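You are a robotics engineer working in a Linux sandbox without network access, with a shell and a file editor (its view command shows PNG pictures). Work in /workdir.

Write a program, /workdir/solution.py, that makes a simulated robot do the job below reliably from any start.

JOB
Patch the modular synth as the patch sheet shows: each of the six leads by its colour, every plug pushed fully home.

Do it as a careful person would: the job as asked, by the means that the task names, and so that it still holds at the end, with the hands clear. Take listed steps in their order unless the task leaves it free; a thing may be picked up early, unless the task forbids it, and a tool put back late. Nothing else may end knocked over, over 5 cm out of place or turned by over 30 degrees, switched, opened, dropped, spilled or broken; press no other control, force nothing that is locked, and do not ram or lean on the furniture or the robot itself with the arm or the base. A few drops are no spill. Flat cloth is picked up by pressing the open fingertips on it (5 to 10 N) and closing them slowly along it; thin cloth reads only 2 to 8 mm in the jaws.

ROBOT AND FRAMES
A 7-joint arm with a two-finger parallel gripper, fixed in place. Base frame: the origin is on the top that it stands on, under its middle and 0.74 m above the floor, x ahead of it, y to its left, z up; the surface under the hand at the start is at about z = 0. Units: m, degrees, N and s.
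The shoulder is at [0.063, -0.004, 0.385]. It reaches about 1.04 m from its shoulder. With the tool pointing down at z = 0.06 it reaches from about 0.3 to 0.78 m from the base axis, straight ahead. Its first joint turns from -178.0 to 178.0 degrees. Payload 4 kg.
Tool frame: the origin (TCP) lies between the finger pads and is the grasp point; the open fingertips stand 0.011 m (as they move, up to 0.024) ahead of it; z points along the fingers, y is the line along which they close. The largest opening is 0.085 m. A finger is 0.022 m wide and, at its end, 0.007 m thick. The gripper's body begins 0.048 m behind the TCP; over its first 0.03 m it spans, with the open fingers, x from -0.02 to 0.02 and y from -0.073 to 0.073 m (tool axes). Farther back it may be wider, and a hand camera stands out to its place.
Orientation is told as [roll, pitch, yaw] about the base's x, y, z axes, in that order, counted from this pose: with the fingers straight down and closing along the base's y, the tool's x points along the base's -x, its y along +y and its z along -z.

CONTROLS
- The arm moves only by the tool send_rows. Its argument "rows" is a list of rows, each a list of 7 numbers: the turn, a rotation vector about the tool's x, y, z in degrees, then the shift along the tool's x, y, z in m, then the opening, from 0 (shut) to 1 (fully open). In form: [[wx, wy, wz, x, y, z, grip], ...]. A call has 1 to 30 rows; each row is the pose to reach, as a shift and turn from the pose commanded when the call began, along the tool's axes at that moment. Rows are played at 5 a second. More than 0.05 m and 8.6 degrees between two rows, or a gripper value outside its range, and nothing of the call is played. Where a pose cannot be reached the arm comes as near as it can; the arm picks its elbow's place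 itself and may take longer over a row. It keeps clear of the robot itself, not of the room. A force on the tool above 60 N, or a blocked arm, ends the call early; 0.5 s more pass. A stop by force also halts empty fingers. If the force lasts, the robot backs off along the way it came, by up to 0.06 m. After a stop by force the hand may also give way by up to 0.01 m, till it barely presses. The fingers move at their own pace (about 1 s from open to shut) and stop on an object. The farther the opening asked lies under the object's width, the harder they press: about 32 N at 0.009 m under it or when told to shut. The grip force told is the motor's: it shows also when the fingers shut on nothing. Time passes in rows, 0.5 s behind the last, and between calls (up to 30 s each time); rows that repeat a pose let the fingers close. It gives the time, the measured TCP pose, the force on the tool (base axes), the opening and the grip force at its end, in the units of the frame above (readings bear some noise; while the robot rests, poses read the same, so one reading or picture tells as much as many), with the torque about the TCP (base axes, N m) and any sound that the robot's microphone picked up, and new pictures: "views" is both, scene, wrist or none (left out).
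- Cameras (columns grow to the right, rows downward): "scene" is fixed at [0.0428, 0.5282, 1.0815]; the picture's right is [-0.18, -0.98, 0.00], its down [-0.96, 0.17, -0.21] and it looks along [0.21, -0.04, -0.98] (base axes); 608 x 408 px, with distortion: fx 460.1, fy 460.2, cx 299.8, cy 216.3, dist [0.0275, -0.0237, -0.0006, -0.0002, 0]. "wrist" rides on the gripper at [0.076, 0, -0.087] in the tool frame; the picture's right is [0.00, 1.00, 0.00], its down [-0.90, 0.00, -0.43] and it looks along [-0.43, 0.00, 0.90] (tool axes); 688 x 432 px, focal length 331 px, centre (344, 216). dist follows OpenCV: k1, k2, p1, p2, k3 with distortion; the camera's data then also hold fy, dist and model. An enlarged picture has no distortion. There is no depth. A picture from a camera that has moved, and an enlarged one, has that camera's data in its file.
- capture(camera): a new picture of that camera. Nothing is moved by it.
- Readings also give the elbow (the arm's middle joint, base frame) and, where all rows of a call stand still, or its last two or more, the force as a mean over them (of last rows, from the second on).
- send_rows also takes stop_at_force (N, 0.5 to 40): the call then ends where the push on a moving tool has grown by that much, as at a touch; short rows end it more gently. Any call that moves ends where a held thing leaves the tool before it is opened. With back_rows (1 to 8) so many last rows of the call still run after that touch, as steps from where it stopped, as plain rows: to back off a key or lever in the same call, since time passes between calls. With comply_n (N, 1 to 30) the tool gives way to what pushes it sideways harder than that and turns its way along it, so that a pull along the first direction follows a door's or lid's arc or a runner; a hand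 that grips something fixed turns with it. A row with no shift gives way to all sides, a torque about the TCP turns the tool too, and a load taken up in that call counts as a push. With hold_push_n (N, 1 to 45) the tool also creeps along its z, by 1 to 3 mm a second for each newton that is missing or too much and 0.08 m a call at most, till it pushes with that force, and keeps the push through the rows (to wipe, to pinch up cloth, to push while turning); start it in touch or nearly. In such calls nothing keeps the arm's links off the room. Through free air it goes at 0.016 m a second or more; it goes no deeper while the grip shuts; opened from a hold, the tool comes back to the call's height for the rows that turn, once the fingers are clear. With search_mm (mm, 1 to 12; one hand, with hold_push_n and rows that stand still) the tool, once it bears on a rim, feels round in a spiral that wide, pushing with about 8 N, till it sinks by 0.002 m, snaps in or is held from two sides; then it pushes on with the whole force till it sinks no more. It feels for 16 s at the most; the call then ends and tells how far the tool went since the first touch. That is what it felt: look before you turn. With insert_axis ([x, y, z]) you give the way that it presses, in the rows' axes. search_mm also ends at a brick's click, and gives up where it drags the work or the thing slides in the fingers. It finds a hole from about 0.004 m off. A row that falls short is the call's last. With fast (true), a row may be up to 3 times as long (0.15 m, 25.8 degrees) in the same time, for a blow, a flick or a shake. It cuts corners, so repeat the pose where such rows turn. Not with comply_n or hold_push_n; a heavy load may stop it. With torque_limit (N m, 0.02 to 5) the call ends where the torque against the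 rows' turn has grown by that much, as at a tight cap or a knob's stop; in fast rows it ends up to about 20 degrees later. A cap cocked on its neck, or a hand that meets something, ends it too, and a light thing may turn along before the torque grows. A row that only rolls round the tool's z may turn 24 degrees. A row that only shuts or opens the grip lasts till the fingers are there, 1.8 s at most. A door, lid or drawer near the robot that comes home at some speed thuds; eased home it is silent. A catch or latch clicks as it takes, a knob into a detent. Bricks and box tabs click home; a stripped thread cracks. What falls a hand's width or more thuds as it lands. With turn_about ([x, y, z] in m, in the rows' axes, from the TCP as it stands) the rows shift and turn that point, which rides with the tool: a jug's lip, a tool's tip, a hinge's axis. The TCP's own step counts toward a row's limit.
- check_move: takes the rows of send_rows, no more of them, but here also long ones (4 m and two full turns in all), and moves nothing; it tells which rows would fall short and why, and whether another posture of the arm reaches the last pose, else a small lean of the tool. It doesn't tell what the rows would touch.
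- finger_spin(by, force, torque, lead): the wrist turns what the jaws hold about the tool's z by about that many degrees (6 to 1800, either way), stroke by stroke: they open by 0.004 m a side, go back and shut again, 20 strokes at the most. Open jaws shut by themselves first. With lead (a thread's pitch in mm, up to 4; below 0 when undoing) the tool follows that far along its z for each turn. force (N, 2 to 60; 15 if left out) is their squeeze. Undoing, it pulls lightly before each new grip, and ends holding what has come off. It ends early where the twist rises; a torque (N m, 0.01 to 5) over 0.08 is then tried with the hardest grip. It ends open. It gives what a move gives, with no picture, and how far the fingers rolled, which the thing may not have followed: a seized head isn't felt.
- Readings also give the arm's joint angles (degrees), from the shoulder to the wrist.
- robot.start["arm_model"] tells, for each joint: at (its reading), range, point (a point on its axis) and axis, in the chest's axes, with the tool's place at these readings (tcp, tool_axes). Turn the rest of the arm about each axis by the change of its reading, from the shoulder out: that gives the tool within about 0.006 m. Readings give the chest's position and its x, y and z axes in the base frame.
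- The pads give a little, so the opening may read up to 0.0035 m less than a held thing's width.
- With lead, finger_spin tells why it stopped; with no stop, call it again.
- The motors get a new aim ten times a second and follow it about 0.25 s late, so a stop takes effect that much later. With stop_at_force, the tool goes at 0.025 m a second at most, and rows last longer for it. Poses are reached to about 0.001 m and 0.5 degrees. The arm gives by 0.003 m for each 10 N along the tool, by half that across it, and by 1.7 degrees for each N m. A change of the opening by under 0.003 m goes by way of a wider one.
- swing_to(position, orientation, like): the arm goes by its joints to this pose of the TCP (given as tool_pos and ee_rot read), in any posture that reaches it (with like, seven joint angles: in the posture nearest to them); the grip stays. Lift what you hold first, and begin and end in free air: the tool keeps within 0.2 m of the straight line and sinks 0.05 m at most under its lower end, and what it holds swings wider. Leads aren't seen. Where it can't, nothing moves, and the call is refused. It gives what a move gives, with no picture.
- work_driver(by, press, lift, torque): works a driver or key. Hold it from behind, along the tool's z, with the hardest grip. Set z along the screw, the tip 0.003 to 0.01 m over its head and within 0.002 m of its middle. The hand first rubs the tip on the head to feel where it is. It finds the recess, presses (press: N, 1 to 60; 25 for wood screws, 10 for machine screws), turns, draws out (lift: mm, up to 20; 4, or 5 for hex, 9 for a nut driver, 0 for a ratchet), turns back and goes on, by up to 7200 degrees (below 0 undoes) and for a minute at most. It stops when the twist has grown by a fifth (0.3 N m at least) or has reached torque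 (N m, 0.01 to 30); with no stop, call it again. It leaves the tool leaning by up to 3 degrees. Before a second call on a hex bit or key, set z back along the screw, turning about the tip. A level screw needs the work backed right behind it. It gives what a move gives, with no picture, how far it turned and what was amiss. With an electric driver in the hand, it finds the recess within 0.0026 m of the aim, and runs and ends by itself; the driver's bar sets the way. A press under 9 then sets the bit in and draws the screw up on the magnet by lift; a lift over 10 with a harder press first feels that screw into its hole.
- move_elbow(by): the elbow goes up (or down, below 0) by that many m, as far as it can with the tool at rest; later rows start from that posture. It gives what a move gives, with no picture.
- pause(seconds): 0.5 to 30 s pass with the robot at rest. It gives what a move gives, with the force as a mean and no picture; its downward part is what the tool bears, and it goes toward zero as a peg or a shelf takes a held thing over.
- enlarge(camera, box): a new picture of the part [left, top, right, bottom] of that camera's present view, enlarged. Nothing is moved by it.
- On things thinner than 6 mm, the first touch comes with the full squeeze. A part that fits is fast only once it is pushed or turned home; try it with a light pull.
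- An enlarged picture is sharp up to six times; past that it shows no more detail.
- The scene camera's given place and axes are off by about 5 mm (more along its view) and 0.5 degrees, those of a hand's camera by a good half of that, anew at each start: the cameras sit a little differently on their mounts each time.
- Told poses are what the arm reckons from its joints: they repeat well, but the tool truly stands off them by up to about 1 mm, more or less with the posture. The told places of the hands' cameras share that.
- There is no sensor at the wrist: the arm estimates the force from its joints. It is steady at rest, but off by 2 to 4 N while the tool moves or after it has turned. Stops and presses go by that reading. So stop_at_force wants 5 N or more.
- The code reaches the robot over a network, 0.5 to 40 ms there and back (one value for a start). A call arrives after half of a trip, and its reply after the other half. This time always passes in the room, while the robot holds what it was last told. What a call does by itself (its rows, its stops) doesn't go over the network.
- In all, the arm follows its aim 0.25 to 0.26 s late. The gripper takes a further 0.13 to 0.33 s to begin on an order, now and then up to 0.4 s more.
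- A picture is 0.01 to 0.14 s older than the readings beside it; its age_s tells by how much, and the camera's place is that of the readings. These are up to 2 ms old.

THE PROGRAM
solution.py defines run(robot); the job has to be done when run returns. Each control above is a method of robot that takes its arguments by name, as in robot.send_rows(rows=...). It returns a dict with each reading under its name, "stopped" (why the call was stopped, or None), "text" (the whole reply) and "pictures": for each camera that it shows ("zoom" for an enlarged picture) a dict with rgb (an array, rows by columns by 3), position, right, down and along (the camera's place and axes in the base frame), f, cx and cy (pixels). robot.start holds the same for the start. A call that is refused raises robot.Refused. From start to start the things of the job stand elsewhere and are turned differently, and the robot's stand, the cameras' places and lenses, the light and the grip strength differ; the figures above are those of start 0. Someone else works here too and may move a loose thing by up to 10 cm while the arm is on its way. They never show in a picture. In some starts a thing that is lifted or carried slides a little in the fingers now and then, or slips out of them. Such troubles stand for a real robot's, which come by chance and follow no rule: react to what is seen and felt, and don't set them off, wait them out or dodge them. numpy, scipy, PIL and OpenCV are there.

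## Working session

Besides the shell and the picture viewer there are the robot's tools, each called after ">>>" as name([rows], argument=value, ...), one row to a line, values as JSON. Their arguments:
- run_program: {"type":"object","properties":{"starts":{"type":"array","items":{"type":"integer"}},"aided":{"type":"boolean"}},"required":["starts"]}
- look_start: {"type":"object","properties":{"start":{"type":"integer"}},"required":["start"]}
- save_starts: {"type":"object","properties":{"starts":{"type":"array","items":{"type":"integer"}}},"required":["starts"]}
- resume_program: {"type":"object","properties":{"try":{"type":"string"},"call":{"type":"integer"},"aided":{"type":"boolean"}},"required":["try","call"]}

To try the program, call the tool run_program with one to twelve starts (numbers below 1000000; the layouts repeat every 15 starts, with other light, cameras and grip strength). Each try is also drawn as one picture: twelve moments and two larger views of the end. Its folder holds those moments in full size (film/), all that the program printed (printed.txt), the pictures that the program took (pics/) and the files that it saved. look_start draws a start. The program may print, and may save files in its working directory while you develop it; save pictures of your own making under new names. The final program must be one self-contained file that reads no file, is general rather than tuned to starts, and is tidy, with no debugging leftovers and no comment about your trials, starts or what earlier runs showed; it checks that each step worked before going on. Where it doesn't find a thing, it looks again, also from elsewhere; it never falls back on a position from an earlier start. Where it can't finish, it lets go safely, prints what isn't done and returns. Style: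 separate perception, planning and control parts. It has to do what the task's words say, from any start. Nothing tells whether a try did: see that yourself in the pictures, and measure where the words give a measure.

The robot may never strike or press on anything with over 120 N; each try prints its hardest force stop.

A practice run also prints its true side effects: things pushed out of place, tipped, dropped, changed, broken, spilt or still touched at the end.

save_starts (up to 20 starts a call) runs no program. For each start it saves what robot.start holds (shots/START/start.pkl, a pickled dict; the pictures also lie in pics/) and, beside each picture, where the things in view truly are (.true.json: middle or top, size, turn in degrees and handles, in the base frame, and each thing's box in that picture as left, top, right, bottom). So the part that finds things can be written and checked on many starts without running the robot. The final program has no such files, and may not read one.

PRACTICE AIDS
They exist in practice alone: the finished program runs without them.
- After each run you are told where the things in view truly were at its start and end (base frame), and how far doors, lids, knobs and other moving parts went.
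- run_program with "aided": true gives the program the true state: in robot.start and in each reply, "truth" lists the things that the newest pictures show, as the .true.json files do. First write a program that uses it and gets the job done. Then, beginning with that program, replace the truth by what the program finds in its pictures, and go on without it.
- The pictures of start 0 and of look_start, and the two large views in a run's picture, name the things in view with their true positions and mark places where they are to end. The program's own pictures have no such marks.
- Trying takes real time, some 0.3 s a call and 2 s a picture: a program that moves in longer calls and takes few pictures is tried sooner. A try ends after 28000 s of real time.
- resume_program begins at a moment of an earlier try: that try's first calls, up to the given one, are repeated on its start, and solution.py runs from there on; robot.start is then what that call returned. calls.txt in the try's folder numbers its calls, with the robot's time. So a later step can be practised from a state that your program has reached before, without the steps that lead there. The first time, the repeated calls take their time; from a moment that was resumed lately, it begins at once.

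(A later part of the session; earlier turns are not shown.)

View /workdir/tmp/m.png

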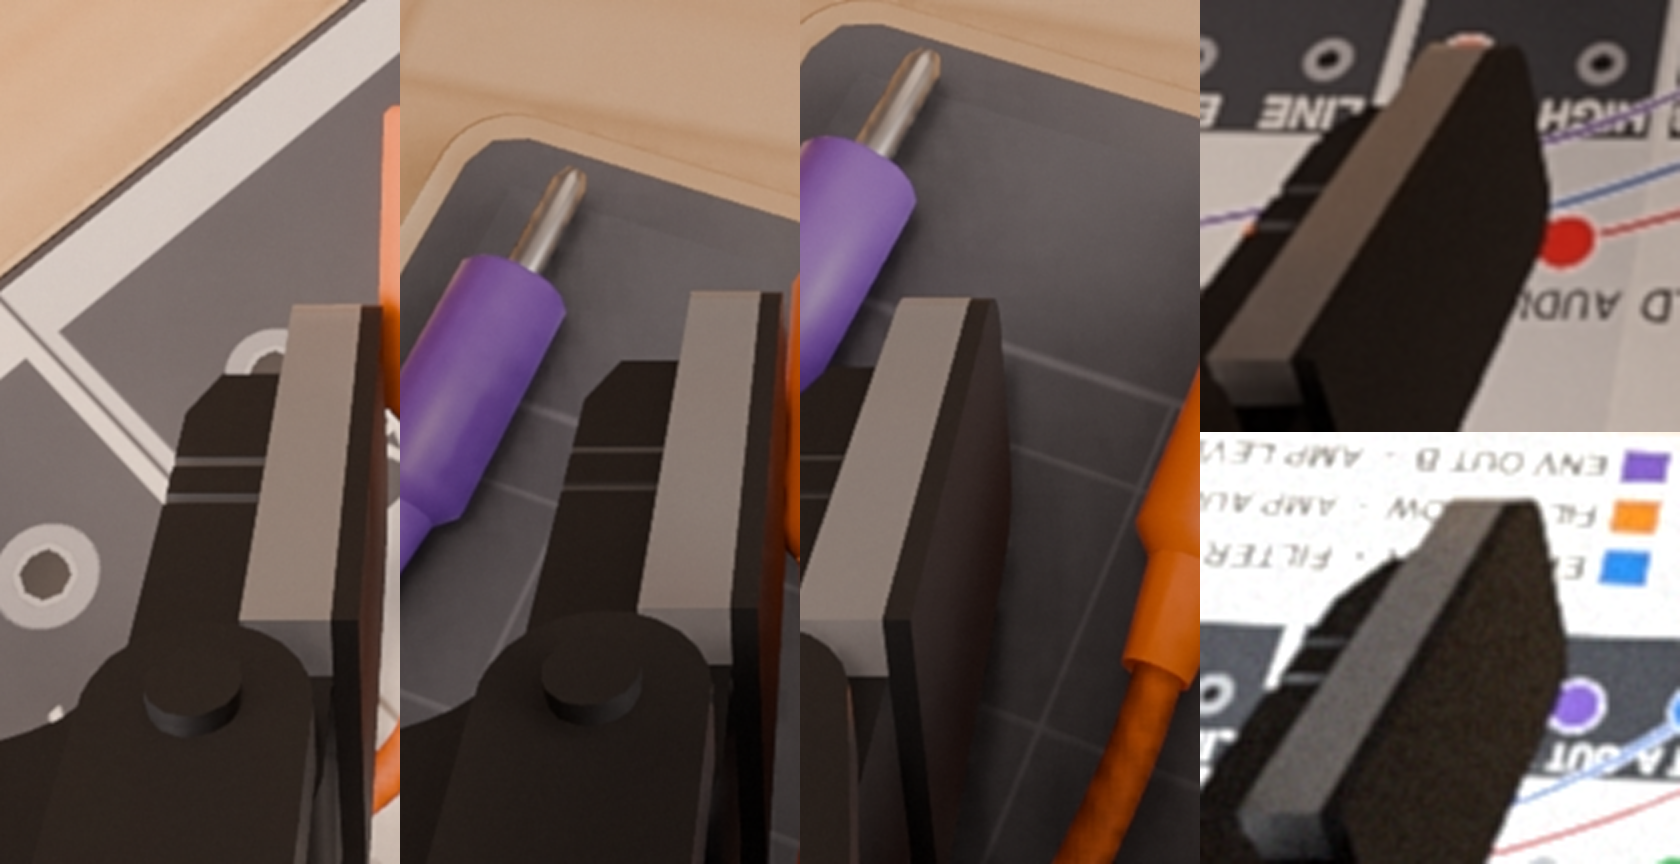

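```bash
cd /workdir && ls . src dev runs && wc -l src/* && cat mk.sh && cat src/a_head.py src/b_see.py
```

```text
.:
__pycache__
dev
mk.sh
pics
runs
shots
solution.py
src
start0
tmp

dev:
base.py
e1.py
e2.py
e3.py
e4.py
e5.py
e6.py
geo.py
kin.py
lay.pkl
lib.py
log.py
mont.py
t_col.py
t_f.py
t_map.py
t_p.py
t_plan.py
t_syn.py

runs:
002_start0
003_start0
004_start2
006_start19
006_start66
006_start7
006_start9
007_start0
008_start0
009_start0
010_start0

src:
a_head.py
b_see.py
c_colour.py
d_plug.py
m_plan.py
n_path.py
o_transfer.py
r_ctl.py
t_job.py
  142 src/a_head.py
  198 src/b_see.py
   98 src/c_colour.py
   92 src/d_plug.py
  230 src/m_plan.py
   16 src/n_path.py
  191 src/o_transfer.py
   89 src/r_ctl.py
  111 src/t_job.py
 1167 total
#!/bin/bash
cd /workdir; cat src/[a-y]_*.py dev/log.py "$@" > solution.py; python -m py_compile solution.py
"""Patches the modular synth as its patch sheet shows.

The plugs lie flat and the jacks face up, so each plug is gripped with the hand slanted along it,
turned upright and pushed home.  The file has four parts: perception, planning, control, and the job.
Lengths are in metres and angles in radians unless a name says otherwise.
"""
import copy
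import itertools
from dataclasses import dataclass

import cv2
import numpy as np
from scipy.optimize import least_squares
from scipy.spatial.transform import Rotation

MM = 0.001
DEG = np.pi / 180
UP = np.array([0.0, 0.0, 1.0])

# Hue of each lead, in degrees.
HUES = {"yellow": 41.0, "green": 128.0, "red": 2.0, "blue": 212.0, "orange": 21.0, "purple": 268.0}

# A plug, along its axis from the front face of its body; the pin points the positive way.
PIN_LENGTH, PIN_RADIUS = 14 * MM, 1.75 * MM
BODY_LENGTH, BODY_RADIUS = 23 * MM, 5.5 * MM
SLEEVE_END, SLEEVE_RADIUS = 32 * MM, 3.1 * MM
CABLE_LENGTH = 222 * MM

# The synth's frame: origin on the panel at the first output jack, u along the rows, v to the back.
JACK_PITCH, ROW_PITCH, COLUMNS = 28 * MM, 40 * MM, 10
OUTPUTS, INPUTS = 0, 1
JACKS = [(row, column) for row in (OUTPUTS, INPUTS) for column in range(COLUMNS)]
HOLE_RADIUS, NUT_RADIUS = 2.3 * MM, 4.75 * MM
PANEL_U, PANEL_V, PANEL_HEIGHT = (-14 * MM, 266 * MM), (-26 * MM, 134 * MM), 56 * MM
BAND_V = (-19 * MM, 17.5 * MM)
KNOB_V, KNOB_RADIUS, KNOB_HEIGHT = 90 * MM, 9 * MM, 17 * MM
CHEEK_WIDTH, CHEEK_HEIGHT = 10 * MM, 4 * MM
TRAY_RIM, TRAY_HEIGHT = 20 * MM, 8 * MM

# The hand, in the tool frame.
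TOOL_DOWN = np.diag([-1.0, 1.0, -1.0])
FULL_OPENING = 85 * MM
PICK_OPENING, RELEASE_OPENING = 22 * MM, 17 * MM
JAW_AXIS = np.array([0.0, 1.0, 0.0])
PAD_CORNER = np.array([-11 * MM, 0.0, 24 * MM])
OPEN_FINGER = np.array([11 * MM, 46.9 * MM, -7.75 * MM])  # the middle of its side face


def unit(v):
    v = np.asarray(v, float)
    return v / np.maximum(np.linalg.norm(v, axis=-1, keepdims=True), 1e-12)


def turn(rotvec):
    return Rotation.from_rotvec(rotvec).as_matrix()


def rotvec_of(matrix):
    return Rotation.from_matrix(matrix).as_rotvec()


def heading(azimuth, elevation=0.0):
    """Unit vector(s) with the given azimuth and elevation."""
    azimuth, elevation = np.broadcast_arrays(azimuth, elevation)
    flat = np.cos(elevation)
    return np.stack([flat * np.cos(azimuth), flat * np.sin(azimuth), np.sin(elevation)], -1)


def azimuth_of(v):
    return np.arctan2(v[..., 1], v[..., 0])


def wrapped(angle):
    return (angle + np.pi) % (2 * np.pi) - np.pi


def distance(a, b):
    return np.linalg.norm(np.asarray(a) - b, axis=-1)


def segment_gap(points, a, b):
    """Distances from points to the segment from a to b."""
    along = np.clip(((points - a) * (b - a)).sum(-1) / np.maximum(((b - a) ** 2).sum(-1), 1e-12), 0, 1)
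    return distance(points, a + along[..., None] * (b - a))


@dataclass
class Pose:
    """A frame: its origin p and its axes (the columns of R) in the base frame."""
    p: np.ndarray
    R: np.ndarray

    def to_base(self, points):
        return np.asarray(points) @ self.R.T + self.p

    def to_local(self, points):
        return (np.asarray(points) - self.p) @ self.R

    def shifted(self, by):
        return Pose(self.p + by, self.R)

    def toward(self, other, share):
        return Pose(self.p + share * (other.p - self.p), self.R @ turn(share * rotvec_of(self.R.T @ other.R)))

    def angle_to(self, other):
        return np.linalg.norm(rotvec_of(self.R.T @ other.R))


@dataclass
class Plug:
    """The middle of a plug's front face, the direction of its pin, and how well the pictures show it."""
    face: np.ndarray
    axis: np.ndarray
    score: float = 0.0

    def point(self, along):
        return self.face + np.multiply.outer(along, self.axis)

    @property
    def middle(self):
        return self.point(-BODY_LENGTH / 2)

    @property
    def tail(self):
        return self.point(-SLEEVE_END)

    def seen_from(self, frame):
        return Plug(frame.to_local(self.face), self.axis @ frame.R, self.score)

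    def carried_by(self, frame):
        return Plug(frame.to_base(self.face), frame.R @ self.axis, self.score)


def jack_place(jack):
    """A jack (row, column) in the synth's frame."""
    return np.array([jack[1] * JACK_PITCH, jack[0] * ROW_PITCH, 0.0])


class Setback(Exception):
    """A step did not work out."""


# ----------------------------------------------------------------------------------------------------
# Perception
# ----------------------------------------------------------------------------------------------------

class View:
    """A picture with its camera; `mount` (a turn and a shift) corrects the camera's told place."""

    def __init__(self, picture, mount=np.zeros(6)):
        self.rgb = np.asarray(picture["rgb"], np.float32) / 255
        axes = np.column_stack([picture["right"], picture["down"], picture["along"]])
        self.told = Pose(np.array(picture["position"], float), Rotation.from_matrix(axes).as_matrix())
        self.focal = np.array([picture["f"], picture.get("fy", picture["f"])])
        self.centre = np.array([picture["cx"], picture["cy"]]) - 0.5
        self.radial = np.asarray(picture.get("dist", np.zeros(2)), float)[:2]
        self.visible = np.ones(self.rgb.shape[:2], np.float32)
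        self.remount(mount)

    def remount(self, mount):
        self.camera = Pose(self.told.to_base(mount[3:]), self.told.R @ turn(mount[:3]))

    def mask_fingers(self, tool, opening):
        """Marks the part of a wrist picture that the hand hides."""
        self.tool = tool
        hidden = np.zeros(self.visible.shape, np.uint8)
        inner = opening / 2
        blocks = [((-12 * MM, 12 * MM), (side * inner, side * (inner + 15 * MM)), (-20 * MM, 25 * MM))
                  for side in (-1, 1)]
        blocks.append(((-0.1, 15 * MM), (-0.07, 0.07), (-0.05, -19 * MM)))
        for block in blocks:
            corners = self.project(tool.to_base(list(itertools.product(*block))))
            cv2.fillConvexPoly(hidden, cv2.convexHull(corners.astype(np.int32)), 1)
        self.visible = 1 - cv2.dilate(hidden, np.ones((3, 3))).astype(np.float32)

    def project(self, points):
        local = self.camera.to_local(points)
        flat = local[..., :2] / np.maximum(local[..., 2:], 1e-3)
        if self.radial.any():
            r2 = np.minimum((flat ** 2).sum(-1, keepdims=True), 1.5)
            flat = flat * (1 + self.radial[0] * r2 + self.radial[1] * r2 ** 2)
        return flat * self.focal + self.centre

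    def ray(self, pixel):
        flat = (np.asarray(pixel) - self.centre) / self.focal
        return unit(np.concatenate([flat, np.ones_like(flat[..., :1])], -1) @ self.camera.R.T)

    def sample(self, image, points):
        """The values of `image` (as large as this view) at a 2-D array of points in space."""
        pixels = np.clip(self.project(points), -9, 9999).astype(np.float32)
        return cv2.remap(image, pixels, None, cv2.INTER_LINEAR)


def plane_grid(frame, u_range, v_range, step):
    """Points on the xy plane of a frame; rows of the result run along its y."""
    u, v = np.meshgrid(np.arange(u_range[0], u_range[1] + step / 2, step),
                       np.arange(v_range[0], v_range[1] + step / 2, step))
    return frame.to_base(np.stack([u, v, np.zeros_like(u)], -1))


def peak_of(scores):
    """The column and row of an array's maximum, to a fraction of a cell, and the maximum."""
    row, column = np.unravel_index(np.argmax(scores), scores.shape)
    place = np.array([column, row], float)
    for k, line in enumerate((scores[row, max(column - 1, 0):column + 2], scores[max(row - 1, 0):row + 2, column])):
        if len(line) == 3:
            place[k] += 0.5 * (line[2] - line[0]) / max(2 * line[1] - line[0] - line[2], 1e-9)
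    return place, scores[row, column]


def panel_brightness(u, v):
    """Roughly how bright the synth looks from above."""
    on_panel = (u > PANEL_U[0]) & (u < PANEL_U[1]) & (v > PANEL_V[0]) & (v < PANEL_V[1])
    from_column = np.abs((u + JACK_PITCH / 2) % JACK_PITCH - JACK_PITCH / 2)
    from_module = np.abs((u - PANEL_U[0]) % (2 * JACK_PITCH) - JACK_PITCH)
    band = (v > BAND_V[0]) & (v < BAND_V[1]) & (from_module < JACK_PITCH - 1.5 * MM)
    dark = (band & (np.hypot(from_column, v) > NUT_RADIUS)) | (np.hypot(from_column, v - KNOB_V) < KNOB_RADIUS)
    holes = np.hypot(from_column, np.abs(v - ROW_PITCH / 2) - ROW_PITCH / 2) < HOLE_RADIUS + 1 * MM
    return np.where(on_panel & ~dark & ~holes, 1.0, 0.3).astype(np.float32)


def detail_of(image, fine, coarse):
    return cv2.GaussianBlur(image, (0, 0), fine) - cv2.GaussianBlur(image, (0, 0), coarse)


def correlation(image, model, mask):
    """Normalised correlation of a masked model at every place of an image."""
    model = (model - model[mask > 0].mean()) * mask
    total = cv2.filter2D(image, -1, mask)
    spread = cv2.filter2D(image * image, -1, mask) - total ** 2 / mask.sum() + mask.sum() * 0.02 ** 2
    return cv2.filter2D(image, -1, model) / np.sqrt(spread * (model ** 2).sum())


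def spot_synth(view, near=None):
    """The synth's rough frame from one view, and the quality of the match (up to 1).

    It is sought all over the table, or more finely round the frame `near`.
    """
    middle = np.array([np.mean(PANEL_U), np.mean(PANEL_V), 0.0])
    if near is None:
        step, yaws = 2.5 * MM, np.arange(0, 360, 4) * DEG
        points = plane_grid(Pose(PANEL_HEIGHT * UP, np.eye(3)), (-0.2, 0.9), (-0.85, 0.85), step)
    else:
        step, yaws = 1 * MM, azimuth_of(near.R[:, 0]) + np.arange(-4, 4.1, 0.5) * DEG
        points = plane_grid(Pose(near.to_base(middle), np.eye(3)), (-0.21, 0.21), (-0.21, 0.21), step)
    seen = cv2.erode(view.sample(view.visible, points), np.ones((7, 7)))
    top = detail_of(view.sample(view.rgb[..., 2].copy(), points), 1.4, 12 * MM / step)
    top = (top * seen)[::2, ::2]
    patch = plane_grid(Pose(np.zeros(3), np.eye(3)), (-0.18, 0.18), (-0.18, 0.18), step)
    reach = np.array([np.ptp(PANEL_U), np.ptp(PANEL_V)]) / 2 + 3 * MM
    allowed = view.sample(view.visible, points)[::2, ::2]
    if near is not None:
        allowed = distance(points[::2, ::2], near.to_base(middle)) < 0.9 * JACK_PITCH
    best = (None, -1.0)
    for yaw in yaws:
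        axes = turn(yaw * UP)
        local = patch @ axes
        model = panel_brightness(local[..., 0] + middle[0], local[..., 1] + middle[1])
        mask = (np.abs(local[::2, ::2, :2]) < reach).all(-1).astype(np.float32)
        match = correlation(top, detail_of(model, 1.4, 12 * MM / step)[::2, ::2], mask) * allowed
        cell = np.unravel_index(np.argmax(match), match.shape)
        if match[cell] > best[1]:
            best = (Pose(points[::2, ::2][cell] - axes @ middle, axes), float(match[cell]))
    return best


def find_jack(view, synth, jack, within):
    """Where on the panel's plane a jack shows, at most `within` from its place; None if it is not clear.

    Glare can turn a hole bright, so only the roundness of the edges of hole and nut counts.
    """
    step = 0.25 * MM
    half = within + NUT_RADIUS + 1 * MM
    frame = Pose(synth.to_base(jack_place(jack)), synth.R)
    points = plane_grid(frame, (-half, half), (-half, half), step)
    pixel = distance(frame.p, view.camera.p) / view.focal[0]
    grey = cv2.GaussianBlur(view.sample(view.rgb, points).mean(-1), (0, 0), max(1.0, 0.5 * pixel / step))
    slope = np.stack(np.gradient(grey)[::-1], -1) * view.sample(view.visible, points)[..., None]
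    slope /= np.linalg.norm(slope, axis=-1, keepdims=True) + 0.004
    size = int(round((NUT_RADIUS + 1 * MM) / step))
    offset = np.stack(np.meshgrid(*[np.arange(-size, size + 1) * step] * 2), -1)
    roundness = 0
    for radius in (HOLE_RADIUS, NUT_RADIUS):
        ring = np.exp(-0.5 * ((np.linalg.norm(offset, axis=-1) - radius) / (0.3 * MM)) ** 2)
        kernel = unit(offset) * (ring / ring.sum())[..., None]
        roundness += sum(cv2.filter2D(slope[..., k], -1, kernel[..., k]) for k in range(2)) ** 2 / 2
    place, quality = peak_of(np.sqrt(roundness[size:-size, size:-size]))
    shift = (place + size) * step - half
    if quality < 0.45 or np.abs(shift).max() > within - step:
        return None
    return frame.to_base([*shift, 0.0])


def find_fingers(views):
    """The middles of the open fingers' grey side faces in the tool frame, and the pixels at which they show."""
    step, (thick, long) = 0.2 * MM, (3.15 * MM, 18.75 * MM)
    y, z = np.meshgrid(np.arange(-70, 71) * step, np.arange(-170, 171) * step)
    flanks = (np.abs(np.abs(y) - thick) < step) & (np.abs(z) < long)
    ends = (np.abs(np.abs(z) - long) < step) & (np.abs(y) < thick)
    middles, pixels = OPEN_FINGER * np.array([[1, -1, 1], [1, 1, 1]]), []
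    for middle in middles:
        points = middle + np.stack([0 * y, y, z], -1)
        faces = [cv2.GaussianBlur(view.sample(view.rgb, view.tool.to_base(points)).mean(-1), (0, 0), 1) for view in views]
        slopes = np.abs([np.gradient(np.log(face + 0.05)) for face in faces]).mean(0).astype(np.float32)
        fit = sum(cv2.filter2D(slope, -1, edge / edge.sum()) for slope, edge in zip(slopes, (ends, flanks)))
        (column, row), _ = peak_of(fit[100:-100, 20:-20])
        shift = np.array([0, column - 50, row - 70]) * step
        pixels.append(views[0].project(views[0].tool.to_base(middle + shift)))
    return middles, np.array(pixels)


def fit_synth(views, rough):
    """Fits the synth's frame and the hand camera's mount to the jacks in several views.

    Returns the frame, the mount and the typical miss in pixels; None if too few jacks show.
    """
    sightings = []
    for view in views:
        near, _ = spot_synth(view, rough)
        found = {jack: find_jack(view, near, jack, 7 * MM) for jack in JACKS}
        found = {jack: place for jack, place in found.items() if place is not None}
        if len(found) >= 8:
            sightings.append((view, np.array([jack_place(j) for j in found]), view.project(list(found.values()))))
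    if len(sightings) < 3:
        return None

    def frame_of(x):
        return Pose(x[:3], turn(x[3] * UP))

    def misses(x):
        parts = []
        for view, places, pixels in sightings:
            view.remount(x[4:])
            parts.append((view.project(frame_of(x).to_base(places)) - pixels).ravel())
        return np.concatenate(parts + [x[4:7] / (0.4 * DEG), x[7:] / (3 * MM)])

    fit = least_squares(misses, np.r_[rough.p, azimuth_of(rough.R[:, 0]), np.zeros(6)], loss="soft_l1", x_scale=MM)
    return frame_of(fit.x), fit.x[4:], float(np.median(np.abs(fit.fun)))
```

```bash
cd /workdir && cat src/c_colour.py src/d_plug.py
```

```text
def colour_map(view, colour):
    """How strongly each pixel shows a lead's colour, from 0 to 1."""
    rgb = cv2.GaussianBlur(view.rgb, (0, 0), 0.7)
    hue, saturation, value = cv2.split(cv2.cvtColor(rgb, cv2.COLOR_RGB2HSV))
    burnt = np.clip((rgb[..., 0] - 0.95) / 0.04, 0, 1) * (hue < 70)  # a clipped red channel raises warm hues
    off = (hue * (1 - 0.17 * burnt) - HUES[colour] + 180) % 360 - 180
    others = (np.array([h for name, h in HUES.items() if name != colour]) - HUES[colour]) % 360
    leeway = np.where(off > 0, min(others.min(), 70), min(360 - others.max(), 70)) * 0.5
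    return (saturation * value / (value + 0.06) * np.exp(-np.abs(off / leeway) ** 3)).astype(np.float32)


def colour_dots(view, colour):
    """The pixels at the middles of the compact patches of a colour."""
    strength = colour_map(view, colour) * view.visible
    strength = cv2.morphologyEx(strength, cv2.MORPH_OPEN, cv2.getStructuringElement(cv2.MORPH_ELLIPSE, (5, 5)))
    strength = cv2.morphologyEx(strength, cv2.MORPH_TOPHAT, np.ones((25, 25)))
    patches = (strength > 0.15) & (strength > 0.6 * cv2.dilate(strength, np.ones((15, 15))))
    _, _, stats, middles = cv2.connectedComponentsWithStats(patches.astype(np.uint8))
    width, height, area = stats[1:, 2:].T
    return middles[1:][(area > 20) & (area < 600) & (area > 0.35 * np.maximum(width, height) ** 2)]


def crossings(first, first_pixels, second, second_pixels, within):
    """The points where lines of sight of two views pass within a distance of each other."""
    a, b = first.ray(first_pixels)[:, None], second.ray(second_pixels)[None]
    base = second.camera.p - first.camera.p
    cosine = (a * b).sum(-1)
    on_a = first.camera.p + a * ((a @ base - cosine * (b @ base)) / (1 - cosine ** 2))[..., None]
    on_b = second.camera.p + b * ((cosine * (a @ base) - b @ base) / (1 - cosine ** 2))[..., None]
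    ahead = ((on_a - first.camera.p) * a).sum(-1) > 0.1
    return ((on_a + on_b) / 2)[ahead & (distance(on_a, on_b) < within)]


def dot_rows(dots):
    """Level rows that hold one dot of each colour; `dots` lists the points of each colour."""
    rows = {}
    for one, other in itertools.combinations(dots, 2):
        for a, b in itertools.product(one, other):
            if not 0.1 < distance(a, b) < 0.5 or abs(a[2] - b[2]) > 0.06 * distance(a, b):
                continue
            gaps = [segment_gap(points, a, b) for points in dots]
            if max(gap.min() for gap in gaps) < 6 * MM:
                picks = tuple(int(np.argmin(gap)) for gap in gaps)
                rows[picks] = np.array([points[k] for points, k in zip(dots, picks)])
    return list(rows.values())


@dataclass
class Sheet:
    """The patch sheet: its frame (like the synth's), its jack pitch, and each colour's two jacks."""
    frame: Pose
    pitch: float
    patch: dict


def read_sheet(first, second):
    """Reads the patch sheet from two views, by the coloured dots on its two rows of jacks; else None."""
    dots = [crossings(first, colour_dots(first, c), second, colour_dots(second, c), 9 * MM) for c in HUES]
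    dots = [points[(points[:, 2] > 0.03) & (points[:, 2] < 0.35)] for points in dots]
    if min(map(len, dots)) < 2:
        return None
    for lower, upper in itertools.permutations(dot_rows(dots), 2):
        if 0.02 < upper[:, 2].mean() - lower[:, 2].mean() < 0.09:
            sheet = sheet_from_rows(lower, upper, (first, second))
            if sheet:
                return sheet
    return None


def sheet_from_rows(lower, upper, views):
    """Lays the jack grid over two rows of dots; the outputs' dark band tells where its columns begin."""
    along = np.linalg.svd(np.vstack([lower - lower.mean(0), upper - upper.mean(0)]))[2][0]
    rise = upper.mean(0) - lower.mean(0)
    rise -= along * (rise @ along)
    along = along * np.sign(np.cross(along, rise) @ (views[0].camera.p - lower[0]))
    axes = np.column_stack([along, unit(rise), np.cross(along, unit(rise))])
    places = (np.vstack([lower, upper]) - lower.mean(0)) @ along
    for span in range(len(HUES) - 1, COLUMNS):
        pitch = np.ptp(places) / span
        steps = (places - places.min()) / pitch
        if np.abs(steps - steps.round()).max() < 0.2:
            break
    else:
        return None
    best = (0.0, None, None)
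    for first_column in range(COLUMNS - span):
        frame = Pose(lower.mean(0) + along * (places.min() - first_column * pitch), axes)
        probes = frame.to_base([[[column * pitch, v * pitch, 0] for column in range(COLUMNS)] for v in (-0.35, -0.85)])
        shades = [view.sample(view.rgb, probes).mean(-1) for view in views]
        contrast = np.max([1 - band / (paper + 0.01) for band, paper in shades], axis=0).min()
        best = max(best, (contrast, frame, first_column), key=lambda option: option[0])
    contrast, frame, first_column = best
    columns = (steps.round().astype(int) + (first_column or 0)).reshape(2, -1).tolist()
    if contrast < 0.15 or min(len(set(row)) for row in columns) < len(HUES):
        return None
    return Sheet(frame, pitch, {c: ((OUTPUTS, out), (INPUTS, into)) for c, out, into in zip(HUES, *columns)})


class PlugFinder:
    """Finds the plugs of one colour by laying a plug's outline over the colour's edges in several views."""

    # Outline points: (part, place along the axis, radius, angle round the axis from the side to the front,
    # share of the outward direction that lies along the axis).
    OUTLINE = np.array(
        [(part, -along * MM, BODY_RADIUS, angle * DEG, 0.0)
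         for part, angle in enumerate((0, 180)) for along in (2.5, 7, 11.5, 16, 20.5)]
        + [(2, 0.0, BODY_RADIUS, angle * DEG, 1.0) for angle in (45, 65, 115, 135)]
        + [(3, -24.2 * MM, 4.5 * MM, angle * DEG, -0.8) for angle in (-15, 195)]
        + [(4, -along * MM, SLEEVE_RADIUS, angle * DEG, 0.0) for angle in (0, 180) for along in (28.5, 31)])
    WEIGHTS = np.array([0.27, 0.27, 0.2, 0.1, 0.16])

    def __init__(self, views, colour):
        self.views = views
        self.maps = [np.dstack([colour_map(view, colour), view.visible]) for view in views]
        self.random = np.random.default_rng(0)

    def scores(self, faces, axes, reach):
        """For each plug pose, the least over the views of the colour's drop across the outline."""
        part, along, radius, angle, forward = (column[:, None] for column in self.OUTLINE.T)
        parts = (part == np.arange(len(self.WEIGHTS))).astype(float)
        faces, axes = faces[:, None], axes[:, None]
        total, count = 0.0, 0.0
        for view, strength in zip(self.views, self.maps):
            sight = unit(faces - view.camera.p)
            side = unit(np.cross(axes, sight))
            onward = np.cross(sight, side)
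            front = np.cross(side, axes) * -np.sign((sight * axes).sum(-1, keepdims=True))
            outline = faces + along * axes + radius * (np.cos(angle) * side + np.sin(angle) * front)
            outward = reach * (forward * onward + np.sqrt(1 - forward ** 2) * np.sign(np.cos(angle)) * side)
            inside, outside = view.sample(strength, outline - outward), view.sample(strength, outline + outward)
            seen = inside[..., 1] * outside[..., 1]
            drop = (np.clip(inside[..., 0] - outside[..., 0], -0.1, 0.6) * seen) @ parts / (seen @ parts + 1e-3)
            weights = self.WEIGHTS * (seen @ parts) / parts.sum(0)
            total = total + (weights * np.log(np.maximum(drop, 0) + 0.02)).sum(1)
            count = count + weights.sum(1)
        needed = 0.8 * min(len(self.views), 2)
        return np.exp((total + np.maximum(needed - count, 0) * np.log(0.02)) / np.maximum(count, needed)) - 0.02

    def refine(self, plug, shifts=np.eye(3) * 3 * MM, turns=np.eye(3) * 12 * DEG):
        """The best fit near a plug pose; the rows of `shifts` and `turns` are the ways it may differ."""
        mean, spread = np.zeros(len(shifts) + len(turns)), np.eye(len(shifts) + len(turns))
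        for reach in np.r_[np.linspace(2.4, 1.0, 9), np.ones(6)] * MM:
            trials = np.vstack([mean, self.random.multivariate_normal(mean, spread, 160)])
            axes = turn(trials[:, len(shifts):] @ turns) @ plug.axis
            faces = plug.middle + trials[:, :len(shifts)] @ shifts + axes * BODY_LENGTH / 2
            scores = self.scores(faces, axes, reach)
            best = trials[np.argsort(-scores)[:20]]
            spread = 0.25 * spread + 0.75 * (best - mean).T @ (best - mean) / len(best)
            mean = best.mean(0)
        return Plug(faces[0], axes[0], float(scores[0]))

    def lumps(self, centre, half, heights):
        """Points where all views that see them show a lump of the colour as thick as a plug, the best first."""
        step, layers, grids = 2 * MM, [], []
        for z in heights:
            grids.append(plane_grid(Pose(np.r_[centre[:2], z], np.eye(3)), (-half, half), (-half, half), step))
            tops = np.array([view.sample(strength, grids[-1]) for view, strength in zip(self.views, self.maps)])
            lumpy = np.array([detail_of(top[..., 0].copy(), 1.5, 4.0) for top in tops])
            seen = tops[..., 1] > 0.5
            layers.append(np.where(seen, lumpy, 1.0).min(0) * (seen.sum(0) >= min(len(self.views), 2)))
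        layers, grids = np.array(layers), np.array(grids)
        peaks = (layers > 0.03) & (layers == [cv2.dilate(layer, np.ones((5, 5))) for layer in layers])
        found = []
        for point in grids[peaks][np.argsort(-layers[peaks])][:1500]:
            if len(found) < 40 and (not found or distance(found, point).min() > 8 * MM):
                found.append(point)
        return found

    def search(self, centre, half, heights=np.arange(6, 100, 4) * MM):
        """The plugs in a square round `centre`, the clearest first."""
        azimuth, dip, along = (a.ravel() for a in np.meshgrid(
            np.arange(0, 360, 15) * DEG, np.array([-25, 0, 22, 45, 68]) * DEG, np.array([6, 11.5, 17]) * MM))
        axes = heading(azimuth, -dip)
        guesses = []
        for point in self.lumps(centre, half, heights):
            faces = point + along[:, None] * axes
            scores = self.scores(faces, axes, 2.6 * MM)
            k = np.argmax(scores)
            guesses.append(Plug(faces[k], axes[k], scores[k]))
        fits = []
        for guess in sorted(guesses, key=lambda plug: -plug.score)[:8]:
            fits.append(self.refine(guess))
            fits.append(self.refine(Plug(fits[-1].point(-BODY_LENGTH), -fits[-1].axis)))
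        plugs = []
        for fit in sorted(fits, key=lambda plug: -plug.score):
            if all(distance(fit.middle, plug.middle) > 12 * MM for plug in plugs):
                plugs.append(fit)
        return plugs
```

```bash
cd /workdir && cat src/m_plan.py src/n_path.py
```

```text
# ----------------------------------------------------------------------------------------------------
# Planning
# ----------------------------------------------------------------------------------------------------

class Kinematics:
    """The arm's geometry.  All methods work on batches: one posture or pose to a row."""

    def __init__(self, start):
        model = start["arm_model"]
        chest = Pose(np.array(start["chest position"]), np.array(start["chest axes"]).T)
        self.reference = np.radians(model["at"])
        self.limits = np.radians(model["range"]).T
        self.points = chest.to_base(model["point"])
        self.axes = unit(model["axis"]) @ chest.R.T
        self.tool = Pose(chest.to_base(model["tcp"]), chest.R @ np.array(model["tool_axes"]).T)
        tcp, axes, joints, _ = (part[0] for part in self.forward(np.zeros((1, 7))))
        self.shoulder, self.stretched_axes = np.r_[joints[0, :2], joints[1, 2]], axes
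        self.upper_arm, self.forearm, self.hand = np.diff([joints[1, 2], joints[3, 2], joints[5, 2], tcp[2]])

    def forward(self, q):
        """The tool's places and axes, and the joints' places and axes."""
        R, t = np.tile(np.eye(3), (len(q), 1, 1)), np.zeros((len(q), 3))
        points, axes = [], []
        for point, axis, angle in zip(self.points, self.axes, (q - self.reference).T):
            points.append(R @ point + t)
            axes.append(R @ axis)
            skew = np.cross(np.eye(3), axis)
            angle = angle[:, None, None]
            R = R @ (np.eye(3) + np.sin(angle) * skew + (1 - np.cos(angle)) * (skew @ skew))
            t = points[-1] - R @ point
        return R @ self.tool.p + t, R @ self.tool.R, np.stack(points, 1), np.stack(axes, 1)

    def pose_at(self, q):
        p, R, _, _ = self.forward(q[None])
        return Pose(p[0], R[0])

    def follow(self, q, p, R, rounds=2):
        """The postures after least joint motion to nearby poses, as the arm itself picks them."""
        for _ in range(rounds):
            tcp, tool_axes, points, axes = self.forward(q)
            miss = np.concatenate([p - tcp, rotvec_of(R @ tool_axes.transpose(0, 2, 1))], -1)
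            columns = np.concatenate([np.cross(axes, tcp[:, None] - points), axes], -1)
            square = columns.transpose(0, 2, 1) @ columns + 1e-5 * np.eye(6)
            q = q + (columns @ np.linalg.solve(square, miss[..., None]))[..., 0]
        return q

    def postures(self, p, R, swivels):
        """Postures for the poses, for each swivel of the elbow and both bends of the wrist.

        Returns those within the joints' ranges, and for each the index of its pose.
        """
        index, swivel, bend = (a.ravel() for a in np.meshgrid(np.arange(len(p)), swivels, (1, -1)))
        span = (p - self.hand * R[:, :, 2] - self.shoulder)[index]
        length = np.linalg.norm(span, axis=1)
        fold = (length ** 2 - self.upper_arm ** 2 - self.forearm ** 2) / (2 * self.upper_arm * self.forearm)
        elbow = np.arccos(np.clip(fold, -1, 1))
        across = unit(np.cross(UP, span))
        hinge = across * np.cos(swivel)[:, None] + np.cross(unit(span), across) * np.sin(swivel)[:, None]
        lift = np.arctan2(self.forearm * np.sin(elbow), self.upper_arm + self.forearm * np.cos(elbow))
        upper = unit(span) * np.cos(lift)[:, None] + np.cross(unit(span), hinge) * np.sin(lift)[:, None]
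        upper_axes = np.stack([np.cross(hinge, upper), hinge, upper], -1)
        fore_axes = upper_axes @ turn(np.outer(elbow, [0, 1, 0]))
        shoulder = self._ball_angles(upper_axes, np.where((upper[:, :2] * span[:, :2]).sum(1) < 0, -1, 1))
        wrist = self._ball_angles(fore_axes.transpose(0, 2, 1) @ R[index] @ self.stretched_axes.T, bend)
        q = np.column_stack([shoulder * [1, 1, -1], elbow, wrist * [-1, 1, -1]])
        keep = (self.leeway(q) > 0) & (np.abs(fold) < 0.97)
        if not keep.any():
            return q[keep], index[keep]
        return self.follow(q[keep], p[index[keep]], R[index[keep]]), index[keep]

    @staticmethod
    def _ball_angles(R, sign):
        """Turns about z, y and z that make up R, the middle one with the given sign."""
        return np.column_stack([np.arctan2(sign * R[:, 1, 2], sign * R[:, 0, 2]),
                                sign * np.arccos(np.clip(R[:, 2, 2], -1, 1)),
                                np.arctan2(sign * R[:, 2, 1], -sign * R[:, 2, 0])])

    def leeway(self, q):
        """How far the joints keep from the ends of their ranges and from a stretched elbow."""
        ends = np.minimum(q - self.limits[0], self.limits[1] - q).min(-1) - 3 * DEG
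        return np.minimum(ends, q[..., 3] - 15 * DEG)


def hand_balls(opening):
    """Balls (x, y, z, radius in the tool frame) that enclose the hand, with more margin farther back."""
    pad = opening / 2 / MM
    balls = []
    for a, b in itertools.product((-1, 1), repeat=2):
        balls += [(a * 8, b * (pad + 3.5), 20.5, 3.5)]
        balls += [(a * 4, b * (pad + 7), z, 7.5) for z in (11, 1, -9)]
        balls += [(a * 7, b * (pad + 8), z, 10) for z in (-21, -33)]
        balls += [(a * 11, b * (pad + 8), z, 11) for z in (-48, -63, -78)]
        balls += [(a * 6, b * (pad + 27), -28, 11), (a * 6, b * (pad + 39), -48, 11), (a * 6, b * 59, -70, 13)]
        balls += [(-52, b * 11, -108 + a * 13, 12)]
    balls += [(0, y, -85, 27) for y in (-20, 20)]
    balls += [(83, 0, -108, 24), (55, 0, -125, 15)]
    balls += [(60, y, -164, 29) for y in (-25, 25)]
    balls += [(0, 0, z, 46) for z in (-130, -165, -200, -235, -270)]
    return np.array(balls) * MM


class Room:
    """What the arm must keep clear of: a floor, boxes (frame, low, high) and rods (end, end, radius)."""

    UNSURVEYED_HEIGHT, CLUTTER_HEIGHT = 0.33, 22 * MM

    def __init__(self, kinematics):
        self.kinematics = kinematics
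        self.floor = self.UNSURVEYED_HEIGHT
        self.boxes = {"stand": (Pose(np.zeros(3), np.eye(3)), (-0.11, -0.16, -1.0), (0.138, 0.24, 0.103))}
        self.rods = {"mast": (np.array([-0.05, 0.17, 0.1]), np.array([-0.05, 0.17, 1.2]), 0.04)}

    def gap(self, points):
        """The distance from each point to the nearest thing."""
        gap = points[..., 2] - self.floor
        for frame, low, high in self.boxes.values():
            local = frame.to_local(points)
            out = np.maximum(np.subtract(low, local), local - high)
            gap = np.minimum(gap, np.linalg.norm(np.maximum(out, 0), axis=-1) + np.minimum(out.max(-1), 0))
        for a, b, radius in self.rods.values():
            gap = np.minimum(gap, segment_gap(points, a, b) - radius)
        return gap

    def hand_gap(self, p, R, opening):
        balls = hand_balls(opening)
        return (self.gap(p[:, None] + balls[:, :3] @ R.transpose(0, 2, 1)) - balls[:, 3]).min(1)

    def arm_gap(self, q):
        """The gap that the links keep from the room, and the hand from the robot's own column and upper arm."""
        p, R, joints, _ = self.kinematics.forward(q)
        shoulder, elbow, wrist = joints[:, 1:2], joints[:, 3:4], joints[:, 5:6]
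        share = np.linspace(0, 1, 6)[:, None]
        links = np.concatenate([elbow + share * (wrist - elbow), elbow + 0.75 * share * (shoulder - elbow)], 1)
        balls = hand_balls(0.0)[::2]
        hand = p[:, None] + balls[:, :3] @ R.transpose(0, 2, 1)
        own = np.minimum(segment_gap(hand, shoulder * [1, 1, 0], shoulder), segment_gap(hand, shoulder, elbow))
        return np.minimum(self.gap(links).min(1) - 0.06, (own - balls[:, 3]).min(1) - 0.07)

    def allows(self, q, opening, margin=0.0):
        p, R, _, _ = self.kinematics.forward(q)
        return (self.kinematics.leeway(q) > 0) & (self.arm_gap(q) > 0) & (self.hand_gap(p, R, opening) > margin)

    def add_synth(self, synth):
        (left, right), (front, back) = PANEL_U, PANEL_V
        self.boxes["panel"] = (synth, (left, front - 2 * MM, -1.0), (right, back + 2 * MM, 0.0))
        for name, u in (("left cheek", left - CHEEK_WIDTH), ("right cheek", right)):
            self.boxes[name] = (synth, (u, front - 4 * MM, -1.0), (u + CHEEK_WIDTH, back + 4 * MM, CHEEK_HEIGHT))
        low, high = (left - TRAY_RIM, front - TRAY_RIM), (right + TRAY_RIM, back + TRAY_RIM)
        self.boxes["tray"] = (synth, (*low, -1.0), (*high, TRAY_HEIGHT - PANEL_HEIGHT))
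        reach = KNOB_RADIUS + 1 * MM
        self.boxes["knobs"] = (synth, (left, KNOB_V - reach, 0.0), (right, KNOB_V + reach, KNOB_HEIGHT + 1 * MM))
        self.boxes["far end"] = (synth, (right + 45 * MM, -0.3, -1.0), (1.0, 0.5, 25 * MM))

    def add_sheet(self, sheet):
        low, high = np.array([(-1.0, -2.7, -4.0), (COLUMNS, 5.4, 0.0)]) * sheet.pitch
        self.boxes["sheet"] = (sheet.frame, low - 12 * MM, high + 12 * MM)

    def add_plug(self, name, plug):
        self.rods[name] = (plug.face, plug.tail, BODY_RADIUS)

    def with_floor(self, floor):
        room = copy.copy(self)
        room.floor = floor
        return room


SWIVELS = np.array([-50, -35, -20, -10, 0, 10, 20, 35, 50]) * DEG


def posture_cost(kinematics, q, current):
    """Prefers short swings, a raised elbow and joints well inside their ranges."""
    cramp = np.maximum(0, 1 - kinematics.leeway(q) / (15 * DEG))
    return np.abs(q - current).max(1) + 0.2 * distance(q, current) + 0.4 * q[:, 2] ** 2 + cramp ** 2


def plan_view(room, current, camera, target, wanted, opening, apart_from=()):
    """A posture in which the hand camera sees `target` from about `wanted` (a vector from the target).

    `camera` is the camera's frame on the tool.  The line of sight differs well from those in `apart_from`.
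    """
    lines = [unit(wanted)] + [heading(a * DEG, e * DEG) for e in (80, 68, 55, 42) for a in range(0, 360, 30)]
    lines = np.array([line for line in lines if line @ unit(wanted) > np.cos(40 * DEG)
                      and all(line @ unit(other) < np.cos(22 * DEG) for other in apart_from)]).reshape(-1, 3)
    which, roll, scale = (a.ravel() for a in np.meshgrid(np.arange(len(lines)), np.arange(0, 360, 20) * DEG, (1, 1.25)))
    sight = -lines[which]
    right = unit(np.cross(sight, heading(roll)))
    aim = camera.R @ unit([0, -0.25, 1])
    on_tool = np.column_stack([camera.R[:, 0], np.cross(aim, camera.R[:, 0]), aim])
    R = np.stack([right, np.cross(sight, right), sight], -1) @ on_tool.T
    p = target - sight * (scale * np.linalg.norm(wanted))[:, None] - R @ camera.p
    q, index = room.kinematics.postures(p, R, SWIVELS[2:-2:2])
    off_line = np.arccos(np.clip(-sight[index] @ unit(wanted), -1, 1))
    cost = posture_cost(room.kinematics, q, current) + 3 * off_line + 3 * scale[index]
    return first_allowed(room, q[np.argsort(cost)], opening, 25 * MM)


def first_allowed(room, postures, opening, margin):
    for k in range(0, len(postures), 100):
        batch = postures[k:k + 100]
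        allowed = room.allows(batch, opening, margin)
        if allowed.any():
            return batch[np.argmax(allowed)]
    return None


def plan_swing(room, start, goal, opening):
    """Postures to pass, the goal last, such that straight moves of the joints between them are free."""
    kinematics = room.kinematics
    ends = kinematics.forward(np.array([start, goal]))
    margin = min(25 * MM, 0.7 * room.hand_gap(ends[0], ends[1], opening).min())

    def free(a, b):
        q = np.linspace(a, b, 3 + int(np.abs(b - a).max() / (3 * DEG)))
        p, R, _, _ = kinematics.forward(q)
        tame = segment_gap(p, p[0], p[-1]).max() < 0.17 and p[:, 2].min() > min(p[0, 2], p[-1, 2]) - 0.04
        arm = room.arm_gap(q)
        return tame and room.hand_gap(p, R, opening).min() >= margin and arm.min() > min(0, arm[0] - 1 * MM)

    if free(start, goal):
        return [goal]
    for rise in np.array([10, 20, 35, 50]) * DEG:
        for unfold in (0.0, 0.7):
            lift = rise * np.array([0, -1, 0, -unfold, 0, 0, 0])
            for shares in ((0.5,), (0.2, 0.8), (0.0, 0.5, 1.0)):
                route = [start + share * (goal - start) + lift for share in shares] + [goal]
                if (kinematics.leeway(np.array(route)) > 0).all() and all(map(free, [start] + route, route)):
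                    return route
    return None


def path_rows(waypoints, step, turn_step, blend):
    """Poses along straight lines through the waypoints, the first left out, at most a step apart.

    Starts, stops and corners are smoothed by two running means over `blend` poses.
    """
    lengths = [max(distance(a.p, b.p) / step, a.angle_to(b) / turn_step, 1e-6) for a, b in zip(waypoints, waypoints[1:])]
    marks = np.r_[0, np.cumsum(lengths)]
    places = np.interp(np.linspace(0, marks[-1], int(np.ceil(marks[-1])) + 1), marks, np.arange(len(marks)))
    places = np.pad(np.minimum(places, len(lengths) - 1e-9), 2 * blend - 2, "edge")
    line = [waypoints[int(place)].toward(waypoints[int(place) + 1], place % 1) for place in places]
    weights = np.convolve(np.ones(blend), np.ones(blend)) / blend ** 2
    windows = [line[k:k + len(weights)] for k in range(1, len(line) - len(weights) + 1)]
    return [Pose(weights @ [pose.p for pose in window],
                 Rotation.from_matrix([pose.R for pose in window]).mean(weights).as_matrix()) for window in windows]
```

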